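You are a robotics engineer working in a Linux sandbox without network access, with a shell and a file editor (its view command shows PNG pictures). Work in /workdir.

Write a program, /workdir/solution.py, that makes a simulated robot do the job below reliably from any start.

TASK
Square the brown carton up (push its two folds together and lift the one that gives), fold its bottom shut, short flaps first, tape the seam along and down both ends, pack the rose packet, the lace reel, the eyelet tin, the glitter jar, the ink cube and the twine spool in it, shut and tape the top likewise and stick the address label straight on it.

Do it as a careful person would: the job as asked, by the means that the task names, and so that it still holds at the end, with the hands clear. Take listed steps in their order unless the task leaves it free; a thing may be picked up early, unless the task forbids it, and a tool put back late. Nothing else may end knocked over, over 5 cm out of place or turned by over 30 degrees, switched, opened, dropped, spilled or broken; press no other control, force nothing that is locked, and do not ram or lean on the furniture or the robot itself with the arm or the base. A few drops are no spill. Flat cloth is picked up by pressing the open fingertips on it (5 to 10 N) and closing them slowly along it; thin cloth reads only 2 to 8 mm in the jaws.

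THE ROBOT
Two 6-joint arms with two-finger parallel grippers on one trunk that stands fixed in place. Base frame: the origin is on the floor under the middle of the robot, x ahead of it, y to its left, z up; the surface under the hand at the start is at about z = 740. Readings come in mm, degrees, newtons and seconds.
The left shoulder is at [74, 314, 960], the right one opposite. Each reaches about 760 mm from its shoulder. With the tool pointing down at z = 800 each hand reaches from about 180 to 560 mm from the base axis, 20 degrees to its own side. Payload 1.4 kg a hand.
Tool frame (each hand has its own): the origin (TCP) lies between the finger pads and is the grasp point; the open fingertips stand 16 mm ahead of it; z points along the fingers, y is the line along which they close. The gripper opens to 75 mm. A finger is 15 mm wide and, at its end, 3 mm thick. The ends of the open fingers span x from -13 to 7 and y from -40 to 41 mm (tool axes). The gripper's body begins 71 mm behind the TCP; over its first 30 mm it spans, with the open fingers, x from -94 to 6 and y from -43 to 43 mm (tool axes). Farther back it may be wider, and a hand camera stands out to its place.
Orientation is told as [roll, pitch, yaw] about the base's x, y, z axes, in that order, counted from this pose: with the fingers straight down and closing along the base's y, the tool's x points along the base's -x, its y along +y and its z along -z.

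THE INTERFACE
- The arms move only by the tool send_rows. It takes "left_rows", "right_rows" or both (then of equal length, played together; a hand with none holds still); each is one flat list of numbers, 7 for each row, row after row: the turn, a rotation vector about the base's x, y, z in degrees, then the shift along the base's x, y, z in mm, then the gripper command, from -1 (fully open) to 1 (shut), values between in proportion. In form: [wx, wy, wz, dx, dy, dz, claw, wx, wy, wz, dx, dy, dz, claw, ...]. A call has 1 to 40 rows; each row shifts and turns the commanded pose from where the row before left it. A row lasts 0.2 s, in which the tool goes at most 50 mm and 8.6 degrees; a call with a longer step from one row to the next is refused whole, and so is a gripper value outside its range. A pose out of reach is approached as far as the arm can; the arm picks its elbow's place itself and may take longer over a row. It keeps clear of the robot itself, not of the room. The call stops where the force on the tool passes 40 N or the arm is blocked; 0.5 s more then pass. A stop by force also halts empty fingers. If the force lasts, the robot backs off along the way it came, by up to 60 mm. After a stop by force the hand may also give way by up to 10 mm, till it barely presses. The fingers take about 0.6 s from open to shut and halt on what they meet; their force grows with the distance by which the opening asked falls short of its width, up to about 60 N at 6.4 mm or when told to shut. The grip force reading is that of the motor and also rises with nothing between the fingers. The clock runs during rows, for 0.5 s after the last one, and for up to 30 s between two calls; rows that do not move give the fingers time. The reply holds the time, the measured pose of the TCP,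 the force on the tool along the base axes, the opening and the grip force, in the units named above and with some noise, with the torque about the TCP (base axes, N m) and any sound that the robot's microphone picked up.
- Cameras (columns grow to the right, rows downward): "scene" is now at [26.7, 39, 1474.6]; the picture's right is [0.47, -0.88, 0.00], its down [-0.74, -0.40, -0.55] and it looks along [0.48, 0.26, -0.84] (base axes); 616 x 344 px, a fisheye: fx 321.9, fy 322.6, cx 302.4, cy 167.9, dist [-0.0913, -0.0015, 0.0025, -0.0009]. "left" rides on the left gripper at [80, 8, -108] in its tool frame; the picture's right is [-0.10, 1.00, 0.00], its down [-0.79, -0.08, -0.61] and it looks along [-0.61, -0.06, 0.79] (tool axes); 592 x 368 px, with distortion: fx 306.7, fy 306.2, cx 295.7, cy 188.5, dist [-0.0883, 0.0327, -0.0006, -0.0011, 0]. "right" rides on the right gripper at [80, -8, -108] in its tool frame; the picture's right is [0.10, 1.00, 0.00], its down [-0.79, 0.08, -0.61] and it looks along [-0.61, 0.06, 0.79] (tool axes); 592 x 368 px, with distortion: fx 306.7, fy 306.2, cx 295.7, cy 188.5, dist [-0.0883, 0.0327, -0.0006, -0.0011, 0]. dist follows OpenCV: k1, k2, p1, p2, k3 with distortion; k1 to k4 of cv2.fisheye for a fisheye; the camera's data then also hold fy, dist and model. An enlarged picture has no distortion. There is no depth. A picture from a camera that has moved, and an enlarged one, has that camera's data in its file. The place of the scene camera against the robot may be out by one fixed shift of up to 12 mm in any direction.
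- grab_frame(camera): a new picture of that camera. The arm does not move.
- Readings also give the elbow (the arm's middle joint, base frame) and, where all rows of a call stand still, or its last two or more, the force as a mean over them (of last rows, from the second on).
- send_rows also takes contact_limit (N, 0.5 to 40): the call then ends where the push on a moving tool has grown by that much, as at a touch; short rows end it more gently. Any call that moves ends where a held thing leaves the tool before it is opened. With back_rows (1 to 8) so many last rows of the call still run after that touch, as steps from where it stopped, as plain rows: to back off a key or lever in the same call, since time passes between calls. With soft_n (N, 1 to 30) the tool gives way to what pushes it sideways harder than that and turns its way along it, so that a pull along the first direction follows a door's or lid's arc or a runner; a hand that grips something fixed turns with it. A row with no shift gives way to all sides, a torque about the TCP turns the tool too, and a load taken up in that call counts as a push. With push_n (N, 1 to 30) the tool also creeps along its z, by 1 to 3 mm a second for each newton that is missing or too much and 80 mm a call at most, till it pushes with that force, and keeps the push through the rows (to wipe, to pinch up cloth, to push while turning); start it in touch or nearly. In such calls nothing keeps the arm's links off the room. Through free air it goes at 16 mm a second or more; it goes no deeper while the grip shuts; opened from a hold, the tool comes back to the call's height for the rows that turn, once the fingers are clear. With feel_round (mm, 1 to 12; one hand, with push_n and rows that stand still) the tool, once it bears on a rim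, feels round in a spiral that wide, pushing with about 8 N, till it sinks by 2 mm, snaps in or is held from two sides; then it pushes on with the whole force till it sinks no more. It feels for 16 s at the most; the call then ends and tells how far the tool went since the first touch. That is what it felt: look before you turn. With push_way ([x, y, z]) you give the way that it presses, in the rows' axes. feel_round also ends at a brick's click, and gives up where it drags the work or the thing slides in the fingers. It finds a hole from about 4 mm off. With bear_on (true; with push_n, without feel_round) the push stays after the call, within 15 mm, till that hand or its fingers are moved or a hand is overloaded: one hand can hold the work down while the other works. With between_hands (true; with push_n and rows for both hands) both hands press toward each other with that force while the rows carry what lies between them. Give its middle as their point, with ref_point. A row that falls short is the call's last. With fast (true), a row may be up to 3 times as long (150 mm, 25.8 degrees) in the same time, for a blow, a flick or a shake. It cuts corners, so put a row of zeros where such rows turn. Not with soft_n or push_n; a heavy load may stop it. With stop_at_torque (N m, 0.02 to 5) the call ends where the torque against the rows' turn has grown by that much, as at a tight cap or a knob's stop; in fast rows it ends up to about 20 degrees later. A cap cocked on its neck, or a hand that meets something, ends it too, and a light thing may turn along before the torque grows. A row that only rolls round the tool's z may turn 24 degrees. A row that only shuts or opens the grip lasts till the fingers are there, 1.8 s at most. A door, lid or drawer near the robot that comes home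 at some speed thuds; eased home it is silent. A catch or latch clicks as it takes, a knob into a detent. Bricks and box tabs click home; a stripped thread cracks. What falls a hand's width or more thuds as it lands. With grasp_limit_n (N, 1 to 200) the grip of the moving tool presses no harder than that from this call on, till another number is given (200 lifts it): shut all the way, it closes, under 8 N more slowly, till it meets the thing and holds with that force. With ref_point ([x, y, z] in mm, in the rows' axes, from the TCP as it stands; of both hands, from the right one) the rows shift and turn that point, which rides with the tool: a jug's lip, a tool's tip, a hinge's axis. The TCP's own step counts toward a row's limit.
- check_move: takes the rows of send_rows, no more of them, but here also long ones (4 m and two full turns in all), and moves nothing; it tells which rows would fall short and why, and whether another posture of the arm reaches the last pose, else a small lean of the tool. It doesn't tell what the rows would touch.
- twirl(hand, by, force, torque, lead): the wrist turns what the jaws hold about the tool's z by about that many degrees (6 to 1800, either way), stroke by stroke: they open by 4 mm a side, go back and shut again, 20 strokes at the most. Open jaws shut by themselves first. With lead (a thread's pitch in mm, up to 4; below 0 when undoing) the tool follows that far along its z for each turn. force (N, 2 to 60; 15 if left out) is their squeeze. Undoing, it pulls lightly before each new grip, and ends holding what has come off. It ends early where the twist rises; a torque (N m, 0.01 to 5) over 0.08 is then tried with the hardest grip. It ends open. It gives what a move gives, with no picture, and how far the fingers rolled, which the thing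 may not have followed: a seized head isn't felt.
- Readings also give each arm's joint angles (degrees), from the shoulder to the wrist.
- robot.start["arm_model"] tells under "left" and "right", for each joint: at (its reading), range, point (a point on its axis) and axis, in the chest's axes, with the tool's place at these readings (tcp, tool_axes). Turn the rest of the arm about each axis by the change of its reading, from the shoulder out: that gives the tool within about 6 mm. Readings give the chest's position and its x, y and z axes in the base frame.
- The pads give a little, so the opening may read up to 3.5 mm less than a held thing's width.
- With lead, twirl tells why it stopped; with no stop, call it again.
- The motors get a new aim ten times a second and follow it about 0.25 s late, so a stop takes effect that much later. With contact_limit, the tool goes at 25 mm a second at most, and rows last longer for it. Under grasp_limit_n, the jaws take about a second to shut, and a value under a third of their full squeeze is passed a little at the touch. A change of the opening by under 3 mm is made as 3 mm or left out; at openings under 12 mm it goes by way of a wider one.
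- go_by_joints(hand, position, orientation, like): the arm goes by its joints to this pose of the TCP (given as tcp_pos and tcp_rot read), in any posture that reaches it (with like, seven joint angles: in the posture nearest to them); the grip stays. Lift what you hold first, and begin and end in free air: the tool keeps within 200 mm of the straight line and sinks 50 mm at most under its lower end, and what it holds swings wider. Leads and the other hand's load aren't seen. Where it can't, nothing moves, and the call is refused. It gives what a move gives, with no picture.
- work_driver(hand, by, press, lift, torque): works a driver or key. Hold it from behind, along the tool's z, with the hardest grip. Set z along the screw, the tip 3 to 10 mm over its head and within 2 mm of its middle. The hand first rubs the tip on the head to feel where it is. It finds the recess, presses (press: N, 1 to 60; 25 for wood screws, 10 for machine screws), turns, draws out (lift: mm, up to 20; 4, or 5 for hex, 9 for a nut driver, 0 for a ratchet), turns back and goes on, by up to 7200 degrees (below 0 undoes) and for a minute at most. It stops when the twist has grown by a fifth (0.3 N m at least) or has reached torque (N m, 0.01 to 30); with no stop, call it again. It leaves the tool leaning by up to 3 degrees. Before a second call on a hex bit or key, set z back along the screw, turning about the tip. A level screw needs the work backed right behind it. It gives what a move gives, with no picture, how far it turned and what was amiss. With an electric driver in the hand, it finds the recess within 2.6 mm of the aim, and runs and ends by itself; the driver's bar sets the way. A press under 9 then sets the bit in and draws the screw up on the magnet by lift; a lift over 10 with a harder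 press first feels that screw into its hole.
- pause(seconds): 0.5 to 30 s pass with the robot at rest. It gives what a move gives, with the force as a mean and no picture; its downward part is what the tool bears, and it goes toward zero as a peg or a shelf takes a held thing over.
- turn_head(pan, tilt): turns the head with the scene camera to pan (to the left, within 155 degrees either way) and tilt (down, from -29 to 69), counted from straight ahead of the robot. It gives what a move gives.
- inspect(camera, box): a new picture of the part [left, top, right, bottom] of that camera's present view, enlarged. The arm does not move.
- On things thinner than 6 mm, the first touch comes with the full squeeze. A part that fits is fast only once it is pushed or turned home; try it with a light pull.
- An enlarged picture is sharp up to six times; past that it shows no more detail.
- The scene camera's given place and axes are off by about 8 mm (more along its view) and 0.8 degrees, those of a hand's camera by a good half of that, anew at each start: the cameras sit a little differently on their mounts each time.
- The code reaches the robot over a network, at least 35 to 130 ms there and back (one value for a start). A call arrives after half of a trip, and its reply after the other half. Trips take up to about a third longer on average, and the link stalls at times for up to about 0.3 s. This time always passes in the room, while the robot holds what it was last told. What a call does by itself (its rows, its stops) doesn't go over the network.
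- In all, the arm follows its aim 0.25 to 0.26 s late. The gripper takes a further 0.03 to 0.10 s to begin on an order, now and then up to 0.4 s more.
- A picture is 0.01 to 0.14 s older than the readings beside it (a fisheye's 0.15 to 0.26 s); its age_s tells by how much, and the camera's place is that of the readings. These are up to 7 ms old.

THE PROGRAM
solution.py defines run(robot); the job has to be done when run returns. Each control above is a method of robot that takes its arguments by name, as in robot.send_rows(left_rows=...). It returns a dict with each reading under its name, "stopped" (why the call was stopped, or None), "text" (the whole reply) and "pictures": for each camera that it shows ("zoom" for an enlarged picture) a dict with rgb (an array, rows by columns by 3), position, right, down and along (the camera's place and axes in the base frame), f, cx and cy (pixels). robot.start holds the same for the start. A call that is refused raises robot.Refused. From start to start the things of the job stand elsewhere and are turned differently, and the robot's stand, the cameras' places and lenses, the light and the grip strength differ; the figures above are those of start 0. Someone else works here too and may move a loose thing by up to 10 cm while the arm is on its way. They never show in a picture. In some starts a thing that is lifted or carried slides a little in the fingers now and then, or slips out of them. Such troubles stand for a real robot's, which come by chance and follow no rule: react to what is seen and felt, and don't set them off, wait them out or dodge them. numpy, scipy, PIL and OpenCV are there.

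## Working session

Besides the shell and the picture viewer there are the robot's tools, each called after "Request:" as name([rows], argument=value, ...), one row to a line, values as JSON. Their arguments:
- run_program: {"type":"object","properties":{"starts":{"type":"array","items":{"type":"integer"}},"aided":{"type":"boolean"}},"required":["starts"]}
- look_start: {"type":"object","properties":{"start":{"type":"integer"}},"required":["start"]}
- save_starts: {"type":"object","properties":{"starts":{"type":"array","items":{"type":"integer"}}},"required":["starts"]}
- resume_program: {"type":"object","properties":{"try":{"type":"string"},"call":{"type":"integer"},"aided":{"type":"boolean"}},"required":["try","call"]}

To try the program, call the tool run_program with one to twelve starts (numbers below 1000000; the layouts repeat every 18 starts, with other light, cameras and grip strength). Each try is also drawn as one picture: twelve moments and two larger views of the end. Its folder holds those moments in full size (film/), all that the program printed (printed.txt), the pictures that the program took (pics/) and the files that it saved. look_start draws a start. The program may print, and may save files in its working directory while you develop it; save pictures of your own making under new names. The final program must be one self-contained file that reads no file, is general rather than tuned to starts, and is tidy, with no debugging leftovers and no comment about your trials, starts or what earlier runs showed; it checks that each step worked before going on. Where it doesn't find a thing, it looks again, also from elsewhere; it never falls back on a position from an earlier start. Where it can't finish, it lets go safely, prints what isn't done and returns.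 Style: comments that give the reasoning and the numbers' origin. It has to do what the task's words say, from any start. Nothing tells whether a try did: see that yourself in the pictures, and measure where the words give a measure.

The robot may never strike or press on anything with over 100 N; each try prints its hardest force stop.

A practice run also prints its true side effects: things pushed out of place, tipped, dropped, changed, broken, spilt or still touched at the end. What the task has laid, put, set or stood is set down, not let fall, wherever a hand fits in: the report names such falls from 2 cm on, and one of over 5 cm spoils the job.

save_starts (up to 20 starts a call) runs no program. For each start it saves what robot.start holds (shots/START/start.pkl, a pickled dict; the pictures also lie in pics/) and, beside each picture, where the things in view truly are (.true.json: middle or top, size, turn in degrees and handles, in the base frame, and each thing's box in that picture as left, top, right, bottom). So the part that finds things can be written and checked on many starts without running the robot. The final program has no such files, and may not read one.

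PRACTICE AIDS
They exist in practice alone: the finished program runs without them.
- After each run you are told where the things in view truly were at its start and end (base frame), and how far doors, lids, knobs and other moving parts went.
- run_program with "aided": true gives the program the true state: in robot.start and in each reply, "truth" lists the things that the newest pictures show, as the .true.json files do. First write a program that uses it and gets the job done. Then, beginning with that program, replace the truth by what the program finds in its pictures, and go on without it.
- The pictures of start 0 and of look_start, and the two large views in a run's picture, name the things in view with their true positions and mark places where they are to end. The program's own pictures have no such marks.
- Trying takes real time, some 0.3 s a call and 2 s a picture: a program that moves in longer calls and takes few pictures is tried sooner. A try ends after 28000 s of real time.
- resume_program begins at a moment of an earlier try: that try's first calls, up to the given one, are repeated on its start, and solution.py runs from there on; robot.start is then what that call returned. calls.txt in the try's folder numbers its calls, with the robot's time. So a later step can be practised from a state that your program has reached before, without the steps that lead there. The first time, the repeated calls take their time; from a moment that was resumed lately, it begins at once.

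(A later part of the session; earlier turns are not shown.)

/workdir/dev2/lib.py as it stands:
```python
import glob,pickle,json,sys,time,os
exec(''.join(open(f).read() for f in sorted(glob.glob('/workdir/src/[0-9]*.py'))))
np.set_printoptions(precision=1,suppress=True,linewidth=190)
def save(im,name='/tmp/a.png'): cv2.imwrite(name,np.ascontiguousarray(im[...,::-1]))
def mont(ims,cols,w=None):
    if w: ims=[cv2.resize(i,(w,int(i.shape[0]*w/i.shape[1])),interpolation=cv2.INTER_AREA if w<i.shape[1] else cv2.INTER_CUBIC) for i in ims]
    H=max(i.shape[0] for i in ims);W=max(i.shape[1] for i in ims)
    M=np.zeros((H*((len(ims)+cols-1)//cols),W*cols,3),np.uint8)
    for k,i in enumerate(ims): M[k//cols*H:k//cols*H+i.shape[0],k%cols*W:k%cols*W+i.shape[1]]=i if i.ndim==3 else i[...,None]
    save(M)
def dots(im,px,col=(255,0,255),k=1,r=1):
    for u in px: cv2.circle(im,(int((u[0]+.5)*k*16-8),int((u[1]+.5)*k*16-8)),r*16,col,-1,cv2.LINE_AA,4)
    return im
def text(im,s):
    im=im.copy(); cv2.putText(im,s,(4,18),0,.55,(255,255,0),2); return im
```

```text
truly, at the end (base frame, mm): brown carton middle [403.0, -65.0, 792.0], turned 178.0 degrees; rose packet middle [406.0, -38.0, 764.0], turned 178.0 degrees; lace reel middle [401.0, -12.0, 795.0], turned 92.0 degrees; eyelet tin middle [400.0, 54.0, 795.0], turned -171.0 degrees; glitter jar middle [390.0, 23.0, 763.0], turned 148.0 degrees; ink cube middle [438.0, 28.0, 759.0], turned 88.0 degrees; twine spool middle [409.0, 83.0, 762.0], turned -30.0 degrees; address label middle [406.0, -22.0, 845.0], turned -92.0 degrees; second stapler arm middle [467.0, 485.0, 781.0], turned to -0.0 degrees (shut 0.0, open 9.0); parcel tape roll middle [485.0, -590.0, 764.0], turned -90.0 degrees; stapler middle [465.0, 485.0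, 756.0], turned -5.0 degrees
truly, parts that move: brown carton back bottom flap turns from 90 (shut) to 0 (open) degrees: 0 at the start, -12.6 to 90.4 on the way, 90 at the end; brown carton back wall turns from 90 (shut) to 0 (open) degrees: 178 at the start, 45 to 178 on the way, 92.2 at the end; brown carton front bottom flap turns from 90 (shut) to 0 (open) degrees: 0 at the start, -0.1 to 90.4 on the way, 90 at the end; brown carton left bottom flap turns from 90 (shut) to 0 (open) degrees: 0 at the start, 0 to 157.6 on the way, 89.7 at the end; brown carton left wall turns from 90 (shut) to 0 (open) degrees: 2 at the start, 2 to 135 on the way, 87.8 at the end; brown carton back top flap turns from 90 (shut) to 0 (open) degrees: 0 at the start, -0.6 to 90.5 on the way, 90.4 at the end; brown carton front top flap turns from 90 (shut) to 0 (open) degrees: 0 at the start, 0 to 90.5 on the way, 90.4 at the end; second stapler arm turns from 0 (shut) to 9 (open) degrees: -0 at the start, -0 to -0 on the way, -0 at the end

start 122: the program ran to its end; ended at 1710 s after 877 calls; force stops 0; side effects: none; picture: runs/111_start122/film.png
truly, at the start (base frame, mm): brown carton middle [505.0, -165.0, 742.0], turned -90.0 degrees; rose packet middle [646.0, 40.0, 757.0], turned 150.0 degrees; brown carton inside top [460.0, -165.0, 828.0], turned -90.0 degrees; lace reel middle [485.0, 186.0, 753.0], turned 102.0 degrees; eyelet tin middle [664.0, 211.0, 753.0], turned 176.0 degrees; glitter jar middle [377.0, 236.0, 759.0], turned 6.0 degrees; ink cube middle [691.0, -208.0, 752.0], turned 174.0 degrees; twine spool middle [433.0, -5.0, 759.0], turned 9.0 degrees; address label middle [740.0, -380.0, 815.0], turned -90.0 degrees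; brown carton back bottom flap middle [411.0, -335.0, 752.0], turned to 0.0 degrees (shut 90.0, open 0.0); brown carton front bottom flap middle [411.0, -165.0, 742.0], turned to 0.0 degrees (shut 90.0, open 0.0); brown carton left bottom flap middle [415.0, -130.0, 749.0], turned to 0.0 degrees (shut 90.0, open 0.0); brown carton back wall middle [505.0, -335.0, 752.0], turned to 178.0 degrees (shut 90.0, open 0.0); second stapler arm middle [516.0, 285.0, 781.0], turned to -0.0 degrees (shut 0.0, open 9.0); brown carton left wall middle [505.0, -130.0, 749.0], turned to 2.0 degrees (shut 90.0, open 0.0); stapler middle [515.0, 285.0, 756.0], turned -5.0 degrees
truly, at the end (base frame, mm): brown carton middle [407.0, -66.0, 792.0], turned 178.0 degrees; rose packet middle [409.0, -38.0, 764.0], turned 178.0 degrees; brown carton inside top [411.0, 20.0, 748.0], turned 178.0 degrees; lace reel middle [404.0, -11.0, 795.0], turned 115.0 degrees; eyelet tin middle [406.0, 54.0, 795.0], turned -118.0 degrees; glitter jar middle [394.0, 26.0, 763.0], turned 15.0 degrees; ink cube middle [442.0, 28.0, 759.0], turned -2.0 degrees; twine spool middle [408.0, 83.0, 762.0], turned 77.0 degrees; address label middle [407.0, -21.0, 845.0], turned -92.0 degrees
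truly, parts that move: brown carton back bottom flap turns from 90 (shut) to 0 (open) degrees: 0 at the start, -12.4 to 90.4 on the way, 90 at the end; brown carton front bottom flap turns from 90 (shut) to 0 (open) degrees: 0 at the start, -0.1 to 90.4 on the way, 90 at the end; brown carton left bottom flap turns from 90 (shut) to 0 (open) degrees: 0 at the start, 0 to 157.5 on the way, 89.7 at the end; brown carton back wall turns from 90 (shut) to 0 (open) degrees: 178 at the start, 45 to 178 on the way, 92.3 at the end; second stapler arm turns from 0 (shut) to 9 (open) degrees: -0 at the start, -0 to -0 on the way, -0 at the end; brown carton left wall turns from 90 (shut) to 0 (open) degrees: 2 at the start, 2 to 128.9 on the way, 87.7 at the end; brown carton back top flap turns from 90 (shut) to 0 (open) degrees: 0 at the start, -0.9 to 90.5 on the way, 90.4 at the end; brown carton front top flap turns from 90 (shut) to 0 (open) degrees: 0 at the start, 0 to 90.4 on the way, 90.3 at the end

start 125: the program ran to its end; ended at 1864 s after 908 calls; force stops 0; side effects: none; picture: runs/111_start125/film.png
truly, at the start (base frame, mm): rose packet middle [342.0, 130.0, 757.0], turned -176.0 degrees; brown carton inside top [242.0, -90.0, 828.0], turned -80.0 degrees; lace reel middle [289.0, 284.0, 753.0], turned -155.0 degrees; eyelet tin middle [235.0, 154.0, 753.0], turned 135.0 degrees; glitter jar middle [385.0, 227.0, 759.0], turned -175.0 degrees; ink cube middle [557.0, 225.0, 752.0], turned 162.0 degrees; twine spool middle [555.0, 132.0, 759.0], turned 96.0 degrees; address label middle [570.0, -327.0, 815.0], turned -98.0 degrees; brown carton left wall middle [279.0, -47.0, 749.0], turned to 2.0 degrees (shut 90.0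, open 0.0); second stapler arm middle [366.0, 385.0, 781.0], turned to -0.0 degrees (shut 0.0, open 9.0); brown carton left top flap middle [368.0, -31.0, 749.0], turned to 0.0 degrees (shut 90.0, open 0.0); brown carton front top flap middle [378.0, -65.0, 742.0], turned to 0.0 degrees (shut 90.0, open 0.0); brown carton left bottom flap middle [191.0, -63.0, 749.0], turned to 0.0 degrees (shut 90.0, open 0.0); brown carton front bottom flap middle [193.0, -98.0, 742.0], turned to 0.0 degrees (shut 90.0, open 0.0); brown carton back wall middle [316.0, -249.0, 752.0], turned to 178.0 degrees (shut 90.0, open 0.0); brown carton back top flap middle [408.0, -232.0, 752.0], turned to 0.0 degrees (shut 90.0, open 0.0)
truly, at the end (base frame, mm): brown carton middle [416.0, -69.0, 792.0], turned 178.0 degrees; rose packet middle [414.0, -42.0, 764.0], turned 178.0 degrees; brown carton inside top [419.0, 17.0, 748.0], turned 178.0 degrees; lace reel middle [409.0, -12.0, 795.0], turned -123.0 degrees; eyelet tin middle [410.0, 57.0, 795.0], turned -157.0 degrees; glitter jar middle [401.0, 24.0, 763.0], turned -123.0 degrees; ink cube middle [449.0, 25.0, 759.0], turned 178.0 degrees; twine spool middle [418.0, 79.0, 762.0], turned 96.0 degrees; address label middle [570.0, -327.0, 815.0], turned -98.0 degrees; second stapler arm middle [366.0, 385.0, 781.0], turned to -0.0 degrees (shut 0.0, open 9.0); parcel tape roll middle [385.0, -690.0, 764.0], turned -90.0 degrees; stapler middle [365.0, 385.0, 756.0], turned -5.0 degrees; red tape gun middle [319.0, -324.0, 769.0], turned 61.0 degrees
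truly, parts that move: brown carton left wall turns from 90 (shut) to 0 (open) degrees: 2 at the start, 2 to 128.2 on the way, 87.7 at the end; second stapler arm turns from 0 (shut) to 9 (open) degrees: -0 at the start, -0 to -0 on the way, -0 at the end; brown carton left top flap turns from 90 (shut) to 0 (open) degrees: 0 at the start, 0 to 158.2 on the way, 96.3 at the end; brown carton front top flap turns from 90 (shut) to 0 (open) degrees: 0 at the start, 0 to 90.4 on the way, 53.5 at the end; brown carton left bottom flap turns from 90 (shut) to 0 (open) degrees: 0 at the start, 0 to 156.5 on the way, 89.7 at the end; brown carton front bottom flap turns from 90 (shut) to 0 (open) degrees: 0 at the start, -0.1 to 90.4 on the way, 90 at the end; brown carton back wall turns from 90 (shut) to 0 (open) degrees: 178 at the start, 45 to 178 on the way, 92.3 at the end; brown carton back top flap turns from 90 (shut) to 0 (open) degrees: 0 at the start, -0.9 to 90.5 on the way, 53.5 at the end

start 108: the program ran to its end; ended at 1598 s after 799 calls; force stops 0; side effects: none; picture: runs/111_start108/film.png
truly, at the start (base frame, mm): brown carton middle [405.0, 35.0, 742.0], turned -90.0 degrees; rose packet middle [387.0, 220.0, 757.0], turned 75.0 degrees; brown carton inside top [360.0, 35.0, 828.0], turned -90.0 degrees; lace reel middle [267.0, 219.0, 753.0], turned 16.0 degrees; eyelet tin middle [332.0, 386.0, 753.0], turned 11.0 degrees; glitter jar middle [620.0, 325.0, 759.0], turned 45.0 degrees; ink cube middle [603.0, 218.0, 752.0], turned 109.0 degrees; twine spool middle [607.0, 117.0, 759.0], turned -140.0 degrees; address label middle [640.0, -180.0, 815.0], turned -90.0 degrees; brown carton front bottom flap middle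 [311.0, 35.0, 742.0], turned to 0.0 degrees (shut 90.0, open 0.0); brown carton left bottom flap middle [315.0, 70.0, 749.0], turned to 0.0 degrees (shut 90.0, open 0.0); brown carton back bottom flap middle [311.0, -135.0, 752.0], turned to 0.0 degrees (shut 90.0, open 0.0); brown carton left wall middle [405.0, 70.0, 749.0], turned to 2.0 degrees (shut 90.0, open 0.0); brown carton back wall middle [405.0, -135.0, 752.0], turned to 178.0 degrees (shut 90.0, open 0.0); second stapler arm middle [416.0, 485.0, 781.0], turned to -0.0 degrees (shut 0.0, open 9.0); brown carton front top flap middle [499.0, 35.0, 742.0], turned to 0.0 degrees (shut 90.0, open 0.0)
truly, at the end (base frame, mm): brown carton middle [404.0, -58.0, 792.0], turned 179.0 degrees; rose packet middle [403.0, -30.0, 764.0], turned -1.0 degrees; brown carton inside top [406.0, 29.0, 748.0], turned 179.0 degrees; lace reel middle [399.0, -2.0, 795.0], turned 65.0 degrees; eyelet tin middle [399.0, 64.0, 795.0], turned -8.0 degrees; glitter jar middle [390.0, 36.0, 763.0], turned 116.0 degrees; ink cube middle [437.0, 37.0, 759.0], turned 89.0 degrees; twine spool middle [405.0, 91.0, 762.0], turned -138.0 degrees; address label middle [406.0, -12.0, 845.0], turned -91.0 degrees; second stapler arm middle [416.0, 485.0, 781.0], turned to -0.0 degrees (shut 0.0, open 9.0); parcel tape roll middle [435.0, -590.0, 764.0], turned -90.0 degrees; red tape gun middle [420.0, -416.0, 769.0], turned 10.0 degrees; stapler middle [415.0, 485.0, 756.0], turned -5.0 degrees
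truly, parts that move: brown carton front bottom flap turns from 90 (shut) to 0 (open) degrees: 0 at the start, -0.1 to 90.4 on the way, 90 at the end; brown carton left bottom flap turns from 90 (shut) to 0 (open) degrees: 0 at the start, -0.1 to 157.3 on the way, 89.7 at the end; brown carton back bottom flap turns from 90 (shut) to 0 (open) degrees: 0 at the start, -12.8 to 90.4 on the way, 90 at the end; brown carton left wall turns from 90 (shut) to 0 (open) degrees: 2 at the start, 2 to 128 on the way, 87.7 at the end; brown carton back wall turns from 90 (shut) to 0 (open) degrees: 178 at the start, 45 to 178 on the way, 92.3 at the end; second stapler arm turns from 0 (shut) to 9 (open) degrees: -0 at the start, -0 to -0 on the way, -0 at the end; brown carton front top flap turns from 90 (shut) to 0 (open) degrees: 0 at the start, 0 to 90.4 on the way, 90.3 at the end; brown carton left top flap turns from 90 (shut) to 0 (open) degrees: 0 at the start, 0 to 158.6 on the way, 96.5 at the end

start 110: the program ran to its end; ended at 1609 s after 803 calls; force stops 0; side effects: none; picture: runs/111_start110/film.png
truly, at the start (base frame, mm): brown carton middle [441.0, -62.0, 742.0], turned -87.0 degrees; rose packet middle [486.0, 156.0, 757.0], turned -131.0 degrees; brown carton inside top [396.0, -64.0, 828.0], turned -87.0 degrees; lace reel middle [329.0, 250.0, 753.0], turned 83.0 degrees; eyelet tin middle [395.0, 327.0, 753.0], turned 15.0 degrees; glitter jar middle [681.0, 59.0, 759.0], turned -96.0 degrees; ink cube middle [653.0, 267.0, 752.0], turned -26.0 degrees; twine spool middle [568.0, 335.0, 759.0], turned -142.0 degrees; address label middle [751.0, -222.0, 815.0], turned -89.0 degrees; brown carton left bottom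 flap middle [349.0, -32.0, 749.0], turned to 0.0 degrees (shut 90.0, open 0.0); brown carton front bottom flap middle [347.0, -67.0, 742.0], turned to 0.0 degrees (shut 90.0, open 0.0); brown carton back bottom flap middle [357.0, -237.0, 752.0], turned to 0.0 degrees (shut 90.0, open 0.0); brown carton left wall middle [439.0, -27.0, 749.0], turned to 2.0 degrees (shut 90.0, open 0.0); brown carton back wall middle [450.0, -232.0, 752.0], turned to 178.0 degrees (shut 90.0, open 0.0); brown carton left top flap middle [528.0, -22.0, 749.0], turned to 0.0 degrees (shut 90.0, open 0.0); brown carton front top flap middle [534.0, -56.0, 742.0], turned to 0.0 degrees (shut 90.0, open 0.0)
truly, at the end (base frame, mm): brown carton middle [408.0, -62.0, 792.0], turned 178.0 degrees; rose packet middle [408.0, -35.0, 764.0], turned 178.0 degrees; brown carton inside top [411.0, 25.0, 748.0], turned 178.0 degrees; lace reel middle [400.0, -7.0, 795.0], turned 91.0 degrees; eyelet tin middle [406.0, 57.0, 795.0], turned 7.0 degrees; glitter jar middle [395.0, 30.0, 763.0], turned -79.0 degrees; ink cube middle [445.0, 32.0, 759.0], turned 0.0 degrees; twine spool middle [412.0, 87.0, 762.0], turned -157.0 degrees; address label middle [410.0, -17.0, 845.0], turned -91.0 degrees; second stapler arm middle [466.0, 435.0, 781.0], turned to -0.0 degrees (shut 0.0, open 9.0); parcel tape roll middle [485.0, -640.0, 764.0], turned -90.0 degrees
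truly, parts that move: brown carton left bottom flap turns from 90 (shut) to 0 (open) degrees: 0 at the start, 0 to 158.8 on the way, 89.7 at the end; brown carton front bottom flap turns from 90 (shut) to 0 (open) degrees: 0 at the start, -0.1 to 90.4 on the way, 90 at the end; brown carton back bottom flap turns from 90 (shut) to 0 (open) degrees: 0 at the start, -13.2 to 90.4 on the way, 90 at the end; brown carton left wall turns from 90 (shut) to 0 (open) degrees: 2 at the start, 2 to 135 on the way, 87.8 at the end; brown carton back wall turns from 90 (shut) to 0 (open) degrees: 178 at the start, 45 to 178 on the way, 92.2 at the end; brown carton left top flap turns from 90 (shut) to 0 (open) degrees: 0 at the start, 0 to 158.5 on the way, 96.4 at the end; brown carton front top flap turns from 90 (shut) to 0 (open) degrees: 0 at the start, -0.6 to 90.4 on the way, 90.3 at the end; second stapler arm turns from 0 (shut) to 9 (open) degrees: -0 at the start, -0 to -0 on the way, -0 at the end

start 111: the program ran to its end; ended at 1600 s after 822 calls; force stops 3, the hardest at 52 N; side effects: none; picture: runs/111_start111/film.png
truly, at the start (base frame, mm): brown carton middle [482.0, -10.0, 742.0], turned -78.0 degrees; rose packet middle [644.0, 306.0, 757.0], turned -168.0 degrees; brown carton inside top [438.0, -19.0, 828.0], turned -78.0 degrees; lace reel middle [320.0, 154.0, 753.0], turned 75.0 degrees; eyelet tin middle [519.0, 340.0, 753.0], turned 3.0 degrees; glitter jar middle [536.0, 244.0, 759.0], turned 102.0 degrees; ink cube middle [324.0, 275.0, 752.0], turned -83.0 degrees; twine spool middle [406.0, 250.0, 759.0], turned -80.0 degrees; address label middle [724.0, -234.0, 815.0], turned -86.0 degrees; brown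 carton front bottom flap middle [390.0, -30.0, 742.0], turned to 0.0 degrees (shut 90.0, open 0.0); brown carton left bottom flap middle [386.0, 6.0, 749.0], turned to 0.0 degrees (shut 90.0, open 0.0); brown carton back bottom flap middle [426.0, -196.0, 752.0], turned to 0.0 degrees (shut 90.0, open 0.0); brown carton left wall middle [474.0, 24.0, 749.0], turned to 2.0 degrees (shut 90.0, open 0.0); brown carton back wall middle [517.0, -176.0, 752.0], turned to 178.0 degrees (shut 90.0, open 0.0); second stapler arm middle [466.0, 435.0, 781.0], turned to -0.0 degrees (shut 0.0, open 9.0); brown carton left top flap middle [562.0, 43.0, 749.0], turned to 0.0 degrees (shut 90.0, open 0.0)
truly, at the end (base frame, mm): brown carton middle [267.0, -35.0, 792.0], turned 89.0 degrees; rose packet middle [295.0, -42.0, 764.0], turned 89.0 degrees; brown carton inside top [354.0, -37.0, 748.0], turned 89.0 degrees; lace reel middle [320.0, -38.0, 795.0], turned -1.0 degrees; eyelet tin middle [385.0, -35.0, 795.0], turned -95.0 degrees; glitter jar middle [356.0, -25.0, 763.0], turned 62.0 degrees; ink cube middle [365.0, -73.0, 759.0], turned -91.0 degrees; twine spool middle [416.0, -43.0, 763.0], turned -174.0 degrees; address label middle [724.0, -234.0, 815.0], turned -86.0 degrees; second stapler arm middle [466.0, 435.0, 781.0], turned to -0.0 degrees (shut 0.0, open 9.0); red tape gun middle [350.0, -342.0, 769.0], turned 63.0 degrees; parcel tape roll middle [485.0, -640.0, 764.0], turned -90.0 degrees; stapler middle [465.0, 435.0, 756.0], turned -5.0 degrees
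truly, parts that move: brown carton front bottom flap turns from 90 (shut) to 0 (open) degrees: 0 at the start, -0.1 to 90.5 on the way, 90.2 at the end; brown carton left bottom flap turns from 90 (shut) to 0 (open) degrees: 0 at the start, 0 to 158.7 on the way, 89.9 at the end; brown carton back bottom flap turns from 90 (shut) to 0 (open) degrees: 0 at the start, -10.9 to 90.5 on the way, 90.3 at the end; brown carton left wall turns from 90 (shut) to 0 (open) degrees: 2 at the start, 2 to 135 on the way, 91.4 at the end; brown carton back wall turns from 90 (shut) to 0 (open) degrees: 178 at the start, 45 to 178 on the way, 88.6 at the end; second stapler arm turns from 0 (shut) to 9 (open) degrees: -0 at the start, -0 to -0 on the way, -0 at the end; brown carton left top flap turns from 90 (shut) to 0 (open) degrees: 0 at the start, -1.3 to 2.5 on the way, 1.5 at the end; brown carton front top flap turns from 90 (shut) to 0 (open) degrees: 0 at the start, -0.5 to 1.3 on the way, 0.6 at the end

start 112: the program ran to its end; ended at 1928 s after 1021 calls; force stops 0; side effects: none; picture: runs/111_start112/film.png
truly, at the start (base frame, mm): brown carton middle [413.0, -99.0, 742.0], turned -98.0 degrees; rose packet middle [594.0, -120.0, 757.0], turned -95.0 degrees; brown carton inside top [369.0, -94.0, 828.0], turned -98.0 degrees; lace reel middle [300.0, 111.0, 753.0], turned -5.0 degrees; eyelet tin middle [248.0, 195.0, 753.0], turned 177.0 degrees; glitter jar middle [523.0, 183.0, 759.0], turned -97.0 degrees; ink cube middle [386.0, 158.0, 752.0], turned -32.0 degrees; twine spool middle [528.0, 278.0, 759.0], turned 117.0 degrees; address label middle [626.0, -309.0, 815.0], turned -55.0 degrees; brown carton front bottom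 flap middle [320.0, -87.0, 742.0], turned to 0.0 degrees (shut 90.0, open 0.0); brown carton left bottom flap middle [329.0, -53.0, 749.0], turned to 0.0 degrees (shut 90.0, open 0.0); brown carton left wall middle [418.0, -65.0, 749.0], turned to 2.0 degrees (shut 90.0, open 0.0); brown carton back bottom flap middle [298.0, -255.0, 752.0], turned to 0.0 degrees (shut 90.0, open 0.0); brown carton back wall middle [391.0, -268.0, 752.0], turned to 178.0 degrees (shut 90.0, open 0.0); second stapler arm middle [416.0, 385.0, 781.0], turned to -0.0 degrees (shut 0.0, open 9.0); brown carton left top flap middle [507.0, -77.0, 749.0], turned to 0.0 degrees (shut 90.0, open 0.0)
truly, at the end (base frame, mm): brown carton middle [394.0, -69.0, 792.0], turned 176.0 degrees; rose packet middle [399.0, -39.0, 764.0], turned 177.0 degrees; brown carton inside top [400.0, 17.0, 748.0], turned 176.0 degrees; lace reel middle [396.0, -8.0, 795.0], turned -80.0 degrees; eyelet tin middle [400.0, 57.0, 795.0], turned -126.0 degrees; glitter jar middle [385.0, 29.0, 763.0], turned -11.0 degrees; ink cube middle [436.0, 29.0, 759.0], turned -96.0 degrees; twine spool middle [406.0, 79.0, 762.0], turned 111.0 degrees; address label middle [398.0, -25.0, 845.0], turned -92.0 degrees; second stapler arm middle [416.0, 385.0, 781.0], turned to -0.0 degrees (shut 0.0, open 9.0); red tape gun middle [433.0, -521.0, 769.0], turned 1.0 degrees; stapler middle [415.0, 385.0, 756.0], turned -5.0 degrees; parcel tape roll middle [435.0, -690.0, 764.0], turned -90.0 degrees
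truly, parts that move: brown carton front bottom flap turns from 90 (shut) to 0 (open) degrees: 0 at the start, -0.1 to 90.4 on the way, 90 at the end; brown carton left bottom flap turns from 90 (shut) to 0 (open) degrees: 0 at the start, 0 to 158.4 on the way, 89.7 at the end; brown carton left wall turns from 90 (shut) to 0 (open) degrees: 2 at the start, 2 to 135 on the way, 87.7 at the end; brown carton back bottom flap turns from 90 (shut) to 0 (open) degrees: 0 at the start, -13.1 to 90.4 on the way, 90 at the end; brown carton back wall turns from 90 (shut) to 0 (open) degrees: 178 at the start, 45 to 178 on the way, 92.3 at the end; second stapler arm turns from 0 (shut) to 9 (open) degrees: -0 at the start, -0 to -0 on the way, -0 at the end; brown carton left top flap turns from 90 (shut) to 0 (open) degrees: 0 at the start, 0 to 158.6 on the way, 96.5 at the end; brown carton front top flap turns from 90 (shut) to 0 (open) degrees: 0 at the start, -0.3 to 90.5 on the way, 90.3 at the end

start 114: the program ran to its end; ended at 1812 s after 887 calls; force stops 0; side effects: none; picture: runs/111_start114/film.png
truly, at the start (base frame, mm): brown carton middle [355.0, -115.0, 742.0], turned -90.0 degrees; rose packet middle [360.0, 100.0, 757.0], turned -6.0 degrees; brown carton inside top [310.0, -115.0, 828.0], turned -90.0 degrees; lace reel middle [234.0, 88.0, 753.0], turned 13.0 degrees; eyelet tin middle [489.0, 259.0, 753.0], turned -52.0 degrees; glitter jar middle [280.0, 270.0, 759.0], turned -105.0 degrees; ink cube middle [384.0, 209.0, 752.0], turned 169.0 degrees; twine spool middle [565.0, 8.0, 759.0], turned 107.0 degrees; address label middle [590.0, -330.0, 815.0], turned -90.0 degrees; brown carton left bottom flap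 middle [265.0, -80.0, 749.0], turned to 0.0 degrees (shut 90.0, open 0.0); brown carton left wall middle [355.0, -80.0, 749.0], turned to 2.0 degrees (shut 90.0, open 0.0); brown carton front bottom flap middle [261.0, -115.0, 742.0], turned to 0.0 degrees (shut 90.0, open 0.0); brown carton left top flap middle [445.0, -80.0, 749.0], turned to 0.0 degrees (shut 90.0, open 0.0); brown carton front top flap middle [449.0, -115.0, 742.0], turned to 0.0 degrees (shut 90.0, open 0.0); brown carton back wall middle [355.0, -285.0, 752.0], turned to 178.0 degrees (shut 90.0, open 0.0); brown carton back bottom flap middle [261.0, -285.0, 752.0], turned to 0.0 degrees (shut 90.0, open 0.0)
truly, at the end (base frame, mm): brown carton middle [398.0, -53.0, 792.0], turned 180.0 degrees; rose packet middle [404.0, -23.0, 763.0], turned 1.0 degrees; brown carton inside top [399.0, 34.0, 748.0], turned 180.0 degrees; lace reel middle [395.0, 1.0, 794.0], turned 19.0 degrees; eyelet tin middle [400.0, 68.0, 795.0], turned -48.0 degrees; glitter jar middle [392.0, 40.0, 763.0], turned -53.0 degrees; ink cube middle [440.0, 46.0, 759.0], turned 178.0 degrees; twine spool middle [406.0, 96.0, 762.0], turned 133.0 degrees; address label middle [590.0, -330.0, 815.0], turned -90.0 degrees; red tape gun middle [324.0, -336.0, 769.0], turned 61.0 degrees; parcel tape roll middle [385.0, -740.0, 764.0], turned -90.0 degrees; second stapler arm middle [366.0, 335.0, 781.0], turned to -0.0 degrees (shut 0.0, open 9.0)
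truly, parts that move: brown carton left bottom flap turns from 90 (shut) to 0 (open) degrees: 0 at the start, 0 to 158 on the way, 89.7 at the end; brown carton left wall turns from 90 (shut) to 0 (open) degrees: 2 at the start, 2 to 129 on the way, 88.7 at the end; brown carton front bottom flap turns from 90 (shut) to 0 (open) degrees: 0 at the start, -0.1 to 90.4 on the way, 90 at the end; brown carton left top flap turns from 90 (shut) to 0 (open) degrees: 0 at the start, 0 to 141.2 on the way, 88.4 at the end; brown carton front top flap turns from 90 (shut) to 0 (open) degrees: 0 at the start, -0.6 to 90.3 on the way, 53.4 at the end; brown carton back wall turns from 90 (shut) to 0 (open) degrees: 178 at the start, 45 to 178 on the way, 91.3 at the end; brown carton back bottom flap turns from 90 (shut) to 0 (open) degrees: 0 at the start, -12.4 to 90.4 on the way, 90 at the end; second stapler arm turns from 0 (shut) to 9 (open) degrees: -0 at the start, -0 to -0 on the way, -0 at the end

start 115: the program ran to its end; ended at 488 s after 266 calls; force stops 0; side effects: none; picture: runs/111_start115/film.png
truly, at the start (base frame, mm): brown carton middle [348.0, 33.0, 742.0], turned -103.0 degrees; rose packet middle [570.0, 246.0, 757.0], turned -58.0 degrees; brown carton inside top [304.0, 43.0, 828.0], turned -103.0 degrees; lace reel middle [231.0, 281.0, 753.0], turned 134.0 degrees; eyelet tin middle [449.0, 249.0, 753.0], turned -124.0 degrees; glitter jar middle [577.0, 42.0, 759.0], turned -78.0 degrees; ink cube middle [542.0, -88.0, 752.0], turned -95.0 degrees; twine spool middle [353.0, 227.0, 759.0], turned 98.0 degrees; address label middle [575.0, -297.0, 815.0], turned -73.0 degrees; brown carton back wall middle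 [309.0, -133.0, 752.0], turned to 178.0 degrees (shut 90.0, open 0.0); brown carton back bottom flap middle [218.0, -111.0, 752.0], turned to 0.0 degrees (shut 90.0, open 0.0); brown carton back top flap middle [401.0, -154.0, 752.0], turned to 0.0 degrees (shut 90.0, open 0.0); brown carton left wall middle [356.0, 67.0, 749.0], turned to 2.0 degrees (shut 90.0, open 0.0); brown carton left bottom flap middle [268.0, 87.0, 749.0], turned to 0.0 degrees (shut 90.0, open 0.0); brown carton front bottom flap middle [256.0, 54.0, 742.0], turned to 0.0 degrees (shut 90.0, open 0.0); brown carton front top flap middle [439.0, 12.0, 742.0], turned to 0.0 degrees (shut 90.0, open 0.0)
truly, at the end (base frame, mm): brown carton middle [396.0, -15.0, 742.0], turned -93.0 degrees; rose packet middle [570.0, 246.0, 757.0], turned -58.0 degrees; lace reel middle [231.0, 281.0, 753.0], turned 134.0 degrees; eyelet tin middle [407.0, 309.0, 753.0], turned -145.0 degrees; glitter jar middle [245.0, 366.0, 759.0], turned -48.0 degrees; ink cube middle [489.0, 333.0, 752.0], turned -56.0 degrees; twine spool middle [310.0, 309.0, 759.0], turned 108.0 degrees; address label middle [575.0, -297.0, 815.0], turned -73.0 degrees; red tape gun middle [340.0, -432.0, 769.0], turned 5.0 degrees; second stapler arm middle [366.0, 385.0, 781.0], turned to -0.0 degrees (shut 0.0, open 9.0); parcel tape roll middle [385.0, -690.0, 764.0], turned -90.0 degrees; stapler middle [365.0, 385.0, 756.0], turned -5.0 degrees
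truly, parts that move: brown carton back wall turns from 90 (shut) to 0 (open) degrees: 178 at the start, 45 to 178 on the way, 85.9 at the end; brown carton back bottom flap turns from 90 (shut) to 0 (open) degrees: 0 at the start, 0 to 0 on the way, 0 at the end; brown carton back top flap turns from 90 (shut) to 0 (open) degrees: 0 at the start, 0 to 0 on the way, 0 at the end; brown carton left wall turns from 90 (shut) to 0 (open) degrees: 2 at the start, 2 to 127.7 on the way, 94.1 at the end; brown carton left bottom flap turns from 90 (shut) to 0 (open) degrees: 0 at the start, 0 to 0 on the way, 0 at the end; brown carton front bottom flap turns from 90 (shut) to 0 (open) degrees: 0 at the start, -0.1 to 0.6 on the way, 0.6 at the end; brown carton front top flap turns from 90 (shut) to 0 (open) degrees: 0 at the start, 0 to 0.2 on the way, 0.2 at the end; second stapler arm turns from 0 (shut) to 9 (open) degrees: -0 at the start, -0 to -0 on the way, -0 at the end
```

```bash
cd /workdir; dev2/sm 111 200
```

```text
## 111_start108 == show call 799 t1598 real 2177 rips 18 rips 40 
## 111_start109 == show call 820 t1604 real 2105 rips 18 rips 40 
## 111_start110 == show call 803 t1609 real 2132 rips 18 rips 38 
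## 111_start111 == fail call 822 t1600 real 2000 rips 34 
PRINT At 590 s: the tape gun has slid in the fingers.
 line 2393, in tape_shut  line 2480, in tape_seam
PRINT At 802 s: the tape gun's roller does not find the carton where it should be.
 line 2393, in tape_shut  line 2505, in tape_seam  line 2463, in press  line 2453, in roll
   ! stopped 787 stopped in row 16 (right hand): the force on the tool passed its limit at 49 N (the readings are fro
PRINT At 1498 s: a move was cut short (stopped in row 16 (right hand): the force on the tool passed its limit at 49 N (the readings are from after the stop); the commanded pose is now the measured one
 line 2091, in fold_shorts  line 2903, in follow  line 441, in follow
   ! stopped 800 stopped in row 16 (right hand): the force on the tool passed its limit at 50 N (the readings are fro
PRINT At 1537 s: a move was cut short (stopped in row 16 (right hand): the force on the tool passed its limit at 50 N (the readings are from after the stop); the commanded pose is now the measured one
 line 2091, in fold_shorts  line 2903, in follow  line 441, in follow
   ! stopped 813 stopped in row 16 (right hand): the force on the tool passed its limit at 52 N (the readings are fro
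PRINT At 1576 s: a move was cut short (stopped in row 16 (right hand): the force on the tool passed its limit at 52 N (the readings are from after the stop); the commanded pose is now the measured one
 line 2091, in fold_shorts  line 2903, in follow  line 441, in follow
## 111_start112 == show call 1021 t1928 real 2771 rips 18 rips 54 
PRINT At 1598 s: the tape did not take hold all the way.
 line 2399, in tape_shut
## 111_start113 == fail call 853 t1802 real 2508 rips 18 
PRINT At 1360 s: the tape gun has slid in the fingers.
 line 2393, in tape_shut  line 2480, in tape_seam
PRINT At 1460 s: the tape gun has slid in the fingers.
 line 2393, in tape_shut  line 2480, in tape_seam
PRINT At 1562 s: the tape gun has slid in the fingers.
 line 2393, in tape_shut  line 2480, in tape_seam
PRINT At 1664 s: the tape gun has slid in the fingers.
 line 2393, in tape_shut  line 2480, in tape_seam
PRINT At 1766 s: the tape gun has slid in the fingers.
 line 2393, in tape_shut  line 2480, in tape_seam
## 111_start114 == fail call 887 t1812 real 2585 rips 18 
PRINT At 1374 s: the tape gun has slid in the fingers.
 line 2393, in tape_shut  line 2480, in tape_seam
PRINT At 1476 s: the tape gun has slid in the fingers.
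 line 2393, in tape_shut  line 2480, in tape_seam
PRINT At 1576 s: the tape gun has slid in the fingers.
 line 2393, in tape_shut  line 2480, in tape_seam
PRINT At 1676 s: the tape gun has slid in the fingers.
 line 2393, in tape_shut  line 2480, in tape_seam
PRINT At 1776 s: the tape gun has slid in the fingers.
 line 2393, in tape_shut  line 2480, in tape_seam
## 111_start115 == fail call 266 t488 real 531 
   ! 100 left hand out of reach, approached as far as the arm can: row 3 (row 3: the arm would meet the robot's body; short by 9.0 mm and 0.0 degrees)
PRINT At 203 s: a move was cut short (out of reach).
 line 1760, in make_room  line 1702, in move_aside  line 2946, in put  line 1592, in put  line 1583, in let_go  line 445, in move  line 2903, in follow  line 441, in follow
PRINT At 473 s: the left hand cannot reach [267.  28. 925.].
 line 2066, in erect  line 2049, in stand_up  line 2023, in pinch  line 571, in travel
PRINT At 476 s: the left hand cannot reach [267.  28. 925.].
 line 2066, in erect  line 2049, in stand_up  line 2023, in pinch  line 571, in travel
PRINT At 480 s: the left hand cannot reach [267.  28. 925.].
 line 2066, in erect  line 2049, in stand_up  line 2023, in pinch  line 571, in travel
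PRINT At 484 s: the left hand cannot reach [267.  28. 925.].
 line 2066, in erect  line 2049, in stand_up  line 2023, in pinch  line 571, in travel
## 111_start116 == fail call 921 t1872 real 2679 rips 18 
PRINT At 185 s: the rose packet cannot be got out of the carton's way.
 line 1763, in make_room
PRINT At 1429 s: the tape gun has slid in the fingers.
 line 2393, in tape_shut  line 2480, in tape_seam
PRINT At 1530 s: the tape gun has slid in the fingers.
 line 2393, in tape_shut  line 2480, in tape_seam
PRINT At 1631 s: the tape gun has slid in the fingers.
 line 2393, in tape_shut  line 2480, in tape_seam
PRINT At 1734 s: the tape gun has slid in the fingers.
 line 2393, in tape_shut  line 2480, in tape_seam
PRINT At 1836 s: the tape gun has slid in the fingers.
 line 2393, in tape_shut  line 2480, in tape_seam
## 111_start119 == show call 868 t1708 real 2349 rips 18 rips 38 
   ! stopped 121 stopped in row 7 (left hand): the held thing left the tool; the commanded pose is now the measured o
   ! stopped 622 stopped in row 7 (left hand): the held thing left the tool; the commanded pose is now the measured o
## 111_start122 == show call 877 t1710 real 2254 rips 18 rips 39 
   ! stopped 472 stopped in row 7 (left hand): the held thing left the tool; the commanded pose is now the measured o
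   ! stopped 481 stopped in row 5 (left hand): the force on the tool changed by as much as was asked; the commanded p
## 111_start125 == fail call 908 t1864 real 2653 rips 18 
PRINT At 1410 s: the tape gun has slid in the fingers.
 line 2393, in tape_shut  line 2480, in tape_seam
PRINT At 1515 s: the tape gun has slid in the fingers.
 line 2393, in tape_shut  line 2480, in tape_seam
PRINT At 1618 s: the tape gun has slid in the fingers.
 line 2393, in tape_shut  line 2480, in tape_seam
PRINT At 1721 s: the tape gun has slid in the fingers.
 line 2393, in tape_shut  line 2480, in tape_seam
PRINT At 1826 s: the tape gun has slid in the fingers.
 line 2393, in tape_shut  line 2480, in tape_seam
```

```bash
cd /workdir; for d in runs/111_start*; do echo $(basename $d) $(grep -o 'slid[0-9.]*' $d/out.txt | tr '\n' ' '); done; ls runs/111_start113 | head -80; ls runs/111_start113/pics | tail -30; grep -n "slid" runs/111_start113/out.txt | cut -c1-200
```

```text
111_start108 slid0.20 slid0.28
111_start109 slid0.10 slid0.18
111_start110 slid0.14 slid0.28
111_start111 slid0.46 slid slid0.24 slid0.18
111_start112 slid0.09 slid0.22 slid0.23
111_start113 slid0.18 slid0.57 slid slid0.51 slid slid0.51 slid slid0.53 slid slid0.55 slid slid
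111_start114 slid0.11 slid0.37 slid slid0.43 slid slid0.41 slid slid0.44 slid slid0.40 slid slid
111_start115
111_start116 slid0.12 slid0.53 slid slid0.45 slid slid0.48 slid slid0.45 slid slid0.44 slid slid
111_start119 slid0.08 slid0.09
111_start122 slid0.08 slid0.14
111_start125 slid0.13 slid0.42 slid slid0.44 slid slid0.44 slid slid0.41 slid slid0.43 slid slid
c221.pkl
c221.png
c234.pkl
c234.png
c236.pkl
c236.png
c238.pkl
c238.png
c249.pkl
c249.png
c261.pkl
c261.png
c283.pkl
c283.png
c294.pkl
c294.png
c390.pkl
c390.png
c393.pkl
c393.png
c413.pkl
c413.png
c430.pkl
c430.png
c433.pkl
c433.png
c435.pkl
c435.png
c446.pkl
c446.png
c454.pkl
c454.png
c472.pkl
c472.png
c474.pkl
c474.png
c482.pkl
c482.png
c501.pkl
c501.png
c503.pkl
c503.png
c513.pkl
c513.png
c526.pkl
c526.png
c528.pkl
c528.png
c537.pkl
c537.png
c552.pkl
c552.png
c554.pkl
c554.png
c562.pkl
c562.png
c575.pkl
c575.png
c577.pkl
c577.png
c586.pkl
c586.png
c599.pkl
c599.png
c601.pkl
c601.png
c603.pkl
c603.png
c614.pkl
c614.png
c626.pkl
c626.png
c629.pkl
c629.png
c640.pkl
c640.png
c683.pkl
c683.png
c725.pkl
c725.png
830_right.json
830_right.png
831_scene.json
831_scene.png
832_scene.json
832_scene.png
845_zoom.json
845_zoom.png
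846_zoom.json
846_zoom.png
847_scene.json
847_scene.png
850_scene.json
850_scene.png
853_scene.json
853_scene.png
857_scene.json
857_scene.png
861_right.json
861_right.png
866_right.json
866_right.png
873_right.json
873_right.png
874_scene.json
874_scene.png
875_scene.json
875_scene.png
887_scene.json
887_scene.png
76:  @ slid0.18 322 t674 [411.0, -136.0, 876.0] -1.0 90 lbf=97.4 lw=87.7 bbf=90.4 fbf=90.4 rbf=96.8 | l [ 3.  -4.9  4.4] F[-2.  2. 18.] w74.9 | r [-1.8 -0.6 -0.8] F[10.  1. -1.] w21.8
244:  @ slid0.57 669 t1360 [426.0, -69.0, 792.0] 177.0 90 rtf=97 btf=90.4 rw=87.7 ftf=90.4 rbf=89.7 | l [ 6.9 -4.3  4.9] F[-2.  2. 20.] w75.0 | r [-2.6  0.5 -0.9] F[-7. -2. -5.] w21.8
245:PRINT At 1360 s: the tape gun has slid in the fingers.
258:  @ slid0.51 711 t1460 [425.0, -69.0, 792.0] 177.0 90 rtf=97 btf=90.4 rw=87.8 ftf=90.4 rbf=89.7 | l [ 6.8 -4.1  5.2] F[-2.  0. 18.] w75.0 | r [-1.4 -0.3 -0.6] F[-9. -3. -6.] w21.8
259:PRINT At 1460 s: the tape gun has slid in the fingers.
272:  @ slid0.51 753 t1562 [428.0, -70.0, 792.0] 177.0 90 rtf=97 btf=90.4 rw=87.7 ftf=90.4 rbf=89.7 | l [ 6.9 -4.   4.9] F[-1.  2. 21.] w74.6 | r [-0.7 -2.2 -0.8] F[ 1. -0. -2.] w21.8
273:PRINT At 1562 s: the tape gun has slid in the fingers.
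286:  @ slid0.53 797 t1664 [430.0, -72.0, 792.0] 177.0 90 rtf=97 btf=90.4 rw=87.7 ftf=90.4 rbf=89.7 | l [ 7.5 -3.2  4.6] F[-1.  2. 21.] w74.9 | r [-1.7 -0.5 -1. ] F[-3.  0. -4.] w21.8
287:PRINT At 1664 s: the tape gun has slid in the fingers.
300:  @ slid0.55 840 t1766 [433.0, -74.0, 792.0] 178.0 90 rtf=97 btf=90.4 rw=87.7 ftf=90.4 rbf=89.7 | l [ 6.8 -2.3  3.4] F[-3.  2. 21.] w74.9 | r [-0.6 -0.7 -0.1] F[-9. -2. -5.] w21.8
301:PRINT At 1766 s: the tape gun has slid in the fingers.
309:<run_path>.Trouble: the tape gun has slid in the fingers
```

```bash
cd /workdir; for s in 113 108 111 125 114 116; do echo $s $(ls runs/111_start$s/pics/*right.png | tail -n +15 | xargs -n1 basename | tr '\n' ' '); done; cat dev2/v.py; grep -n "def likeness" -A22 src/0[67]*.py; grep -n GLARING_RED src/*.py
```

```text
113 082_right.png 085_right.png 298_right.png 305_right.png 342_right.png 347_right.png 354_right.png 689_right.png 695_right.png 702_right.png 732_right.png 737_right.png 744_right.png 774_right.png 779_right.png 786_right.png 816_right.png 823_right.png 830_right.png 861_right.png 866_right.png 873_right.png
108 082_right.png 084_right.png 255_right.png 261_right.png 298_right.png 303_right.png 311_right.png 672_right.png 676_right.png 683_right.png 756_right.png 761_right.png
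111 081_right.png 084_right.png 267_right.png 273_right.png 310_right.png 317_right.png 325_right.png 377_right.png 384_right.png 391_right.png 485_right.png 491_right.png 498_right.png
125 082_right.png 084_right.png 330_right.png 336_right.png 372_right.png 377_right.png 384_right.png 732_right.png 740_right.png 747_right.png 778_right.png 787_right.png 794_right.png 825_right.png 831_right.png 838_right.png 869_right.png 876_right.png 883_right.png 914_right.png 922_right.png 929_right.png
114 081_right.png 084_right.png 305_right.png 312_right.png 349_right.png 355_right.png 362_right.png 721_right.png 726_right.png 733_right.png 763_right.png 770_right.png 777_right.png 807_right.png 813_right.png 820_right.png 850_right.png 856_right.png 863_right.png 893_right.png 899_right.png 906_right.png
116 081_right.png 083_right.png 099_right.png 112_right.png 348_right.png 354_right.png 391_right.png 397_right.png 404_right.png 751_right.png 757_right.png 764_right.png 794_right.png 801_right.png 808_right.png 838_right.png 844_right.png 851_right.png 882_right.png 891_right.png 898_right.png 929_right.png 936_right.png 943_right.png
exec(open('/workdir/dev2/lib.py').read())
import sys
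fs=sys.argv[3:]
mont([text(cv2.imread(f)[...,::-1],os.path.basename(f)) for f in fs],int(sys.argv[1]),int(sys.argv[2]))
src/07_things.py:164:    def likeness(self, view, rgb, colour):
src/07_things.py-165-        spread = colour[1] * ((1.25, 1.25, 2.2) if view.arm else 1)         # a hand shades what it looks at
src/07_things.py-166-        red, blue, green = self.table_hues[view.camera] + colour[0]
src/07_things.py-167-        lit = 1.2 * np.exp(green + vec(red, 0, -blue))                      # in strong light it washes out
src/07_things.py-168-        misses = self.hues(view, rgb) - colour[0]
src/07_things.py-169-        miss = np.minimum(*[(((misses - shift) / spread)**2).sum(-1) for shift in (0, hue(np.minimum(lit, 255)) - hue(lit))])
src/07_things.py-170-        return (1 / (1 + miss**3)).astype(np.float32)
src/07_things.py-171-
src/07_things.py-172-    def match(self, view, thing, centre, reach, cell, yaws, base=TABLE, taken=()):
src/07_things.py-173-        """Lays each patch's plane out flat and slides the patch over it: best score and place."""
src/07_things.py-174-        patches = thing.close_up if view.arm else thing.patches
src/07_things.py-175-        span = int(max(patch.radius for patch in patches) / cell) + int(6 / cell)
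src/07_things.py-176-        ticks = [np.arange(-n - span, n + span + 1) * cell for n in (np.ones(2) * reach / cell).astype(int)]
src/07_things.py-177-        xs, ys = centre[0] + ticks[0], centre[1] + ticks[1]
src/07_things.py-178-        cells = grid(*[np.arange(-span, span + 1) * cell] * 2)
src/07_things.py-179-        letters = np.ones((1 + 2 * int(1.6 / cell),) * 2)         # closing wipes out the print
src/07_things.py-180-        maps = [cv2.morphologyEx(self.likeness(view, self.plan_view(view, xs, ys, base + patch.height), patch.colour),
src/07_things.py-181-                                 cv2.MORPH_CLOSE, letters) for patch in patches]
src/07_things.py-182-        spots = grid(xs[span:-span], ys[span:-span], [TABLE])[:, :, 0]
src/07_things.py-183-        free = np.ones(spots.shape[:2], bool)
src/07_things.py-184-        for block in taken:
src/07_things.py-185-            free &= block.distance(spots) > 10
src/07_things.py-186-        best = (-1, None)
src/07_things.py:15:GLARING_RED = vec((1.05, -0.08, -0.70), (0.50, 0.21, 1.10))
src/07_things.py:131:            [Patch(GLARING_RED, 57, 36, (127, 27.5)), Patch(GLARING_RED, 42, (62, 12), (3, 0))]),
src/12_tape.py:168:        return self.eyes.likeness(view, view.rgb[:150], GLARING_RED) > 0.5
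```

```bash
cd /workdir/runs; python3 ../dev2/v.py 4 480 111_start113/pics/{347,354,695,702}_right.png 111_start108/pics/{303,311,676,683}_right.png 111_start111/pics/{317,325,384,391}_right.png 111_start125/pics/{377,384,740,747}_right.png
```

```text
(no output)
```

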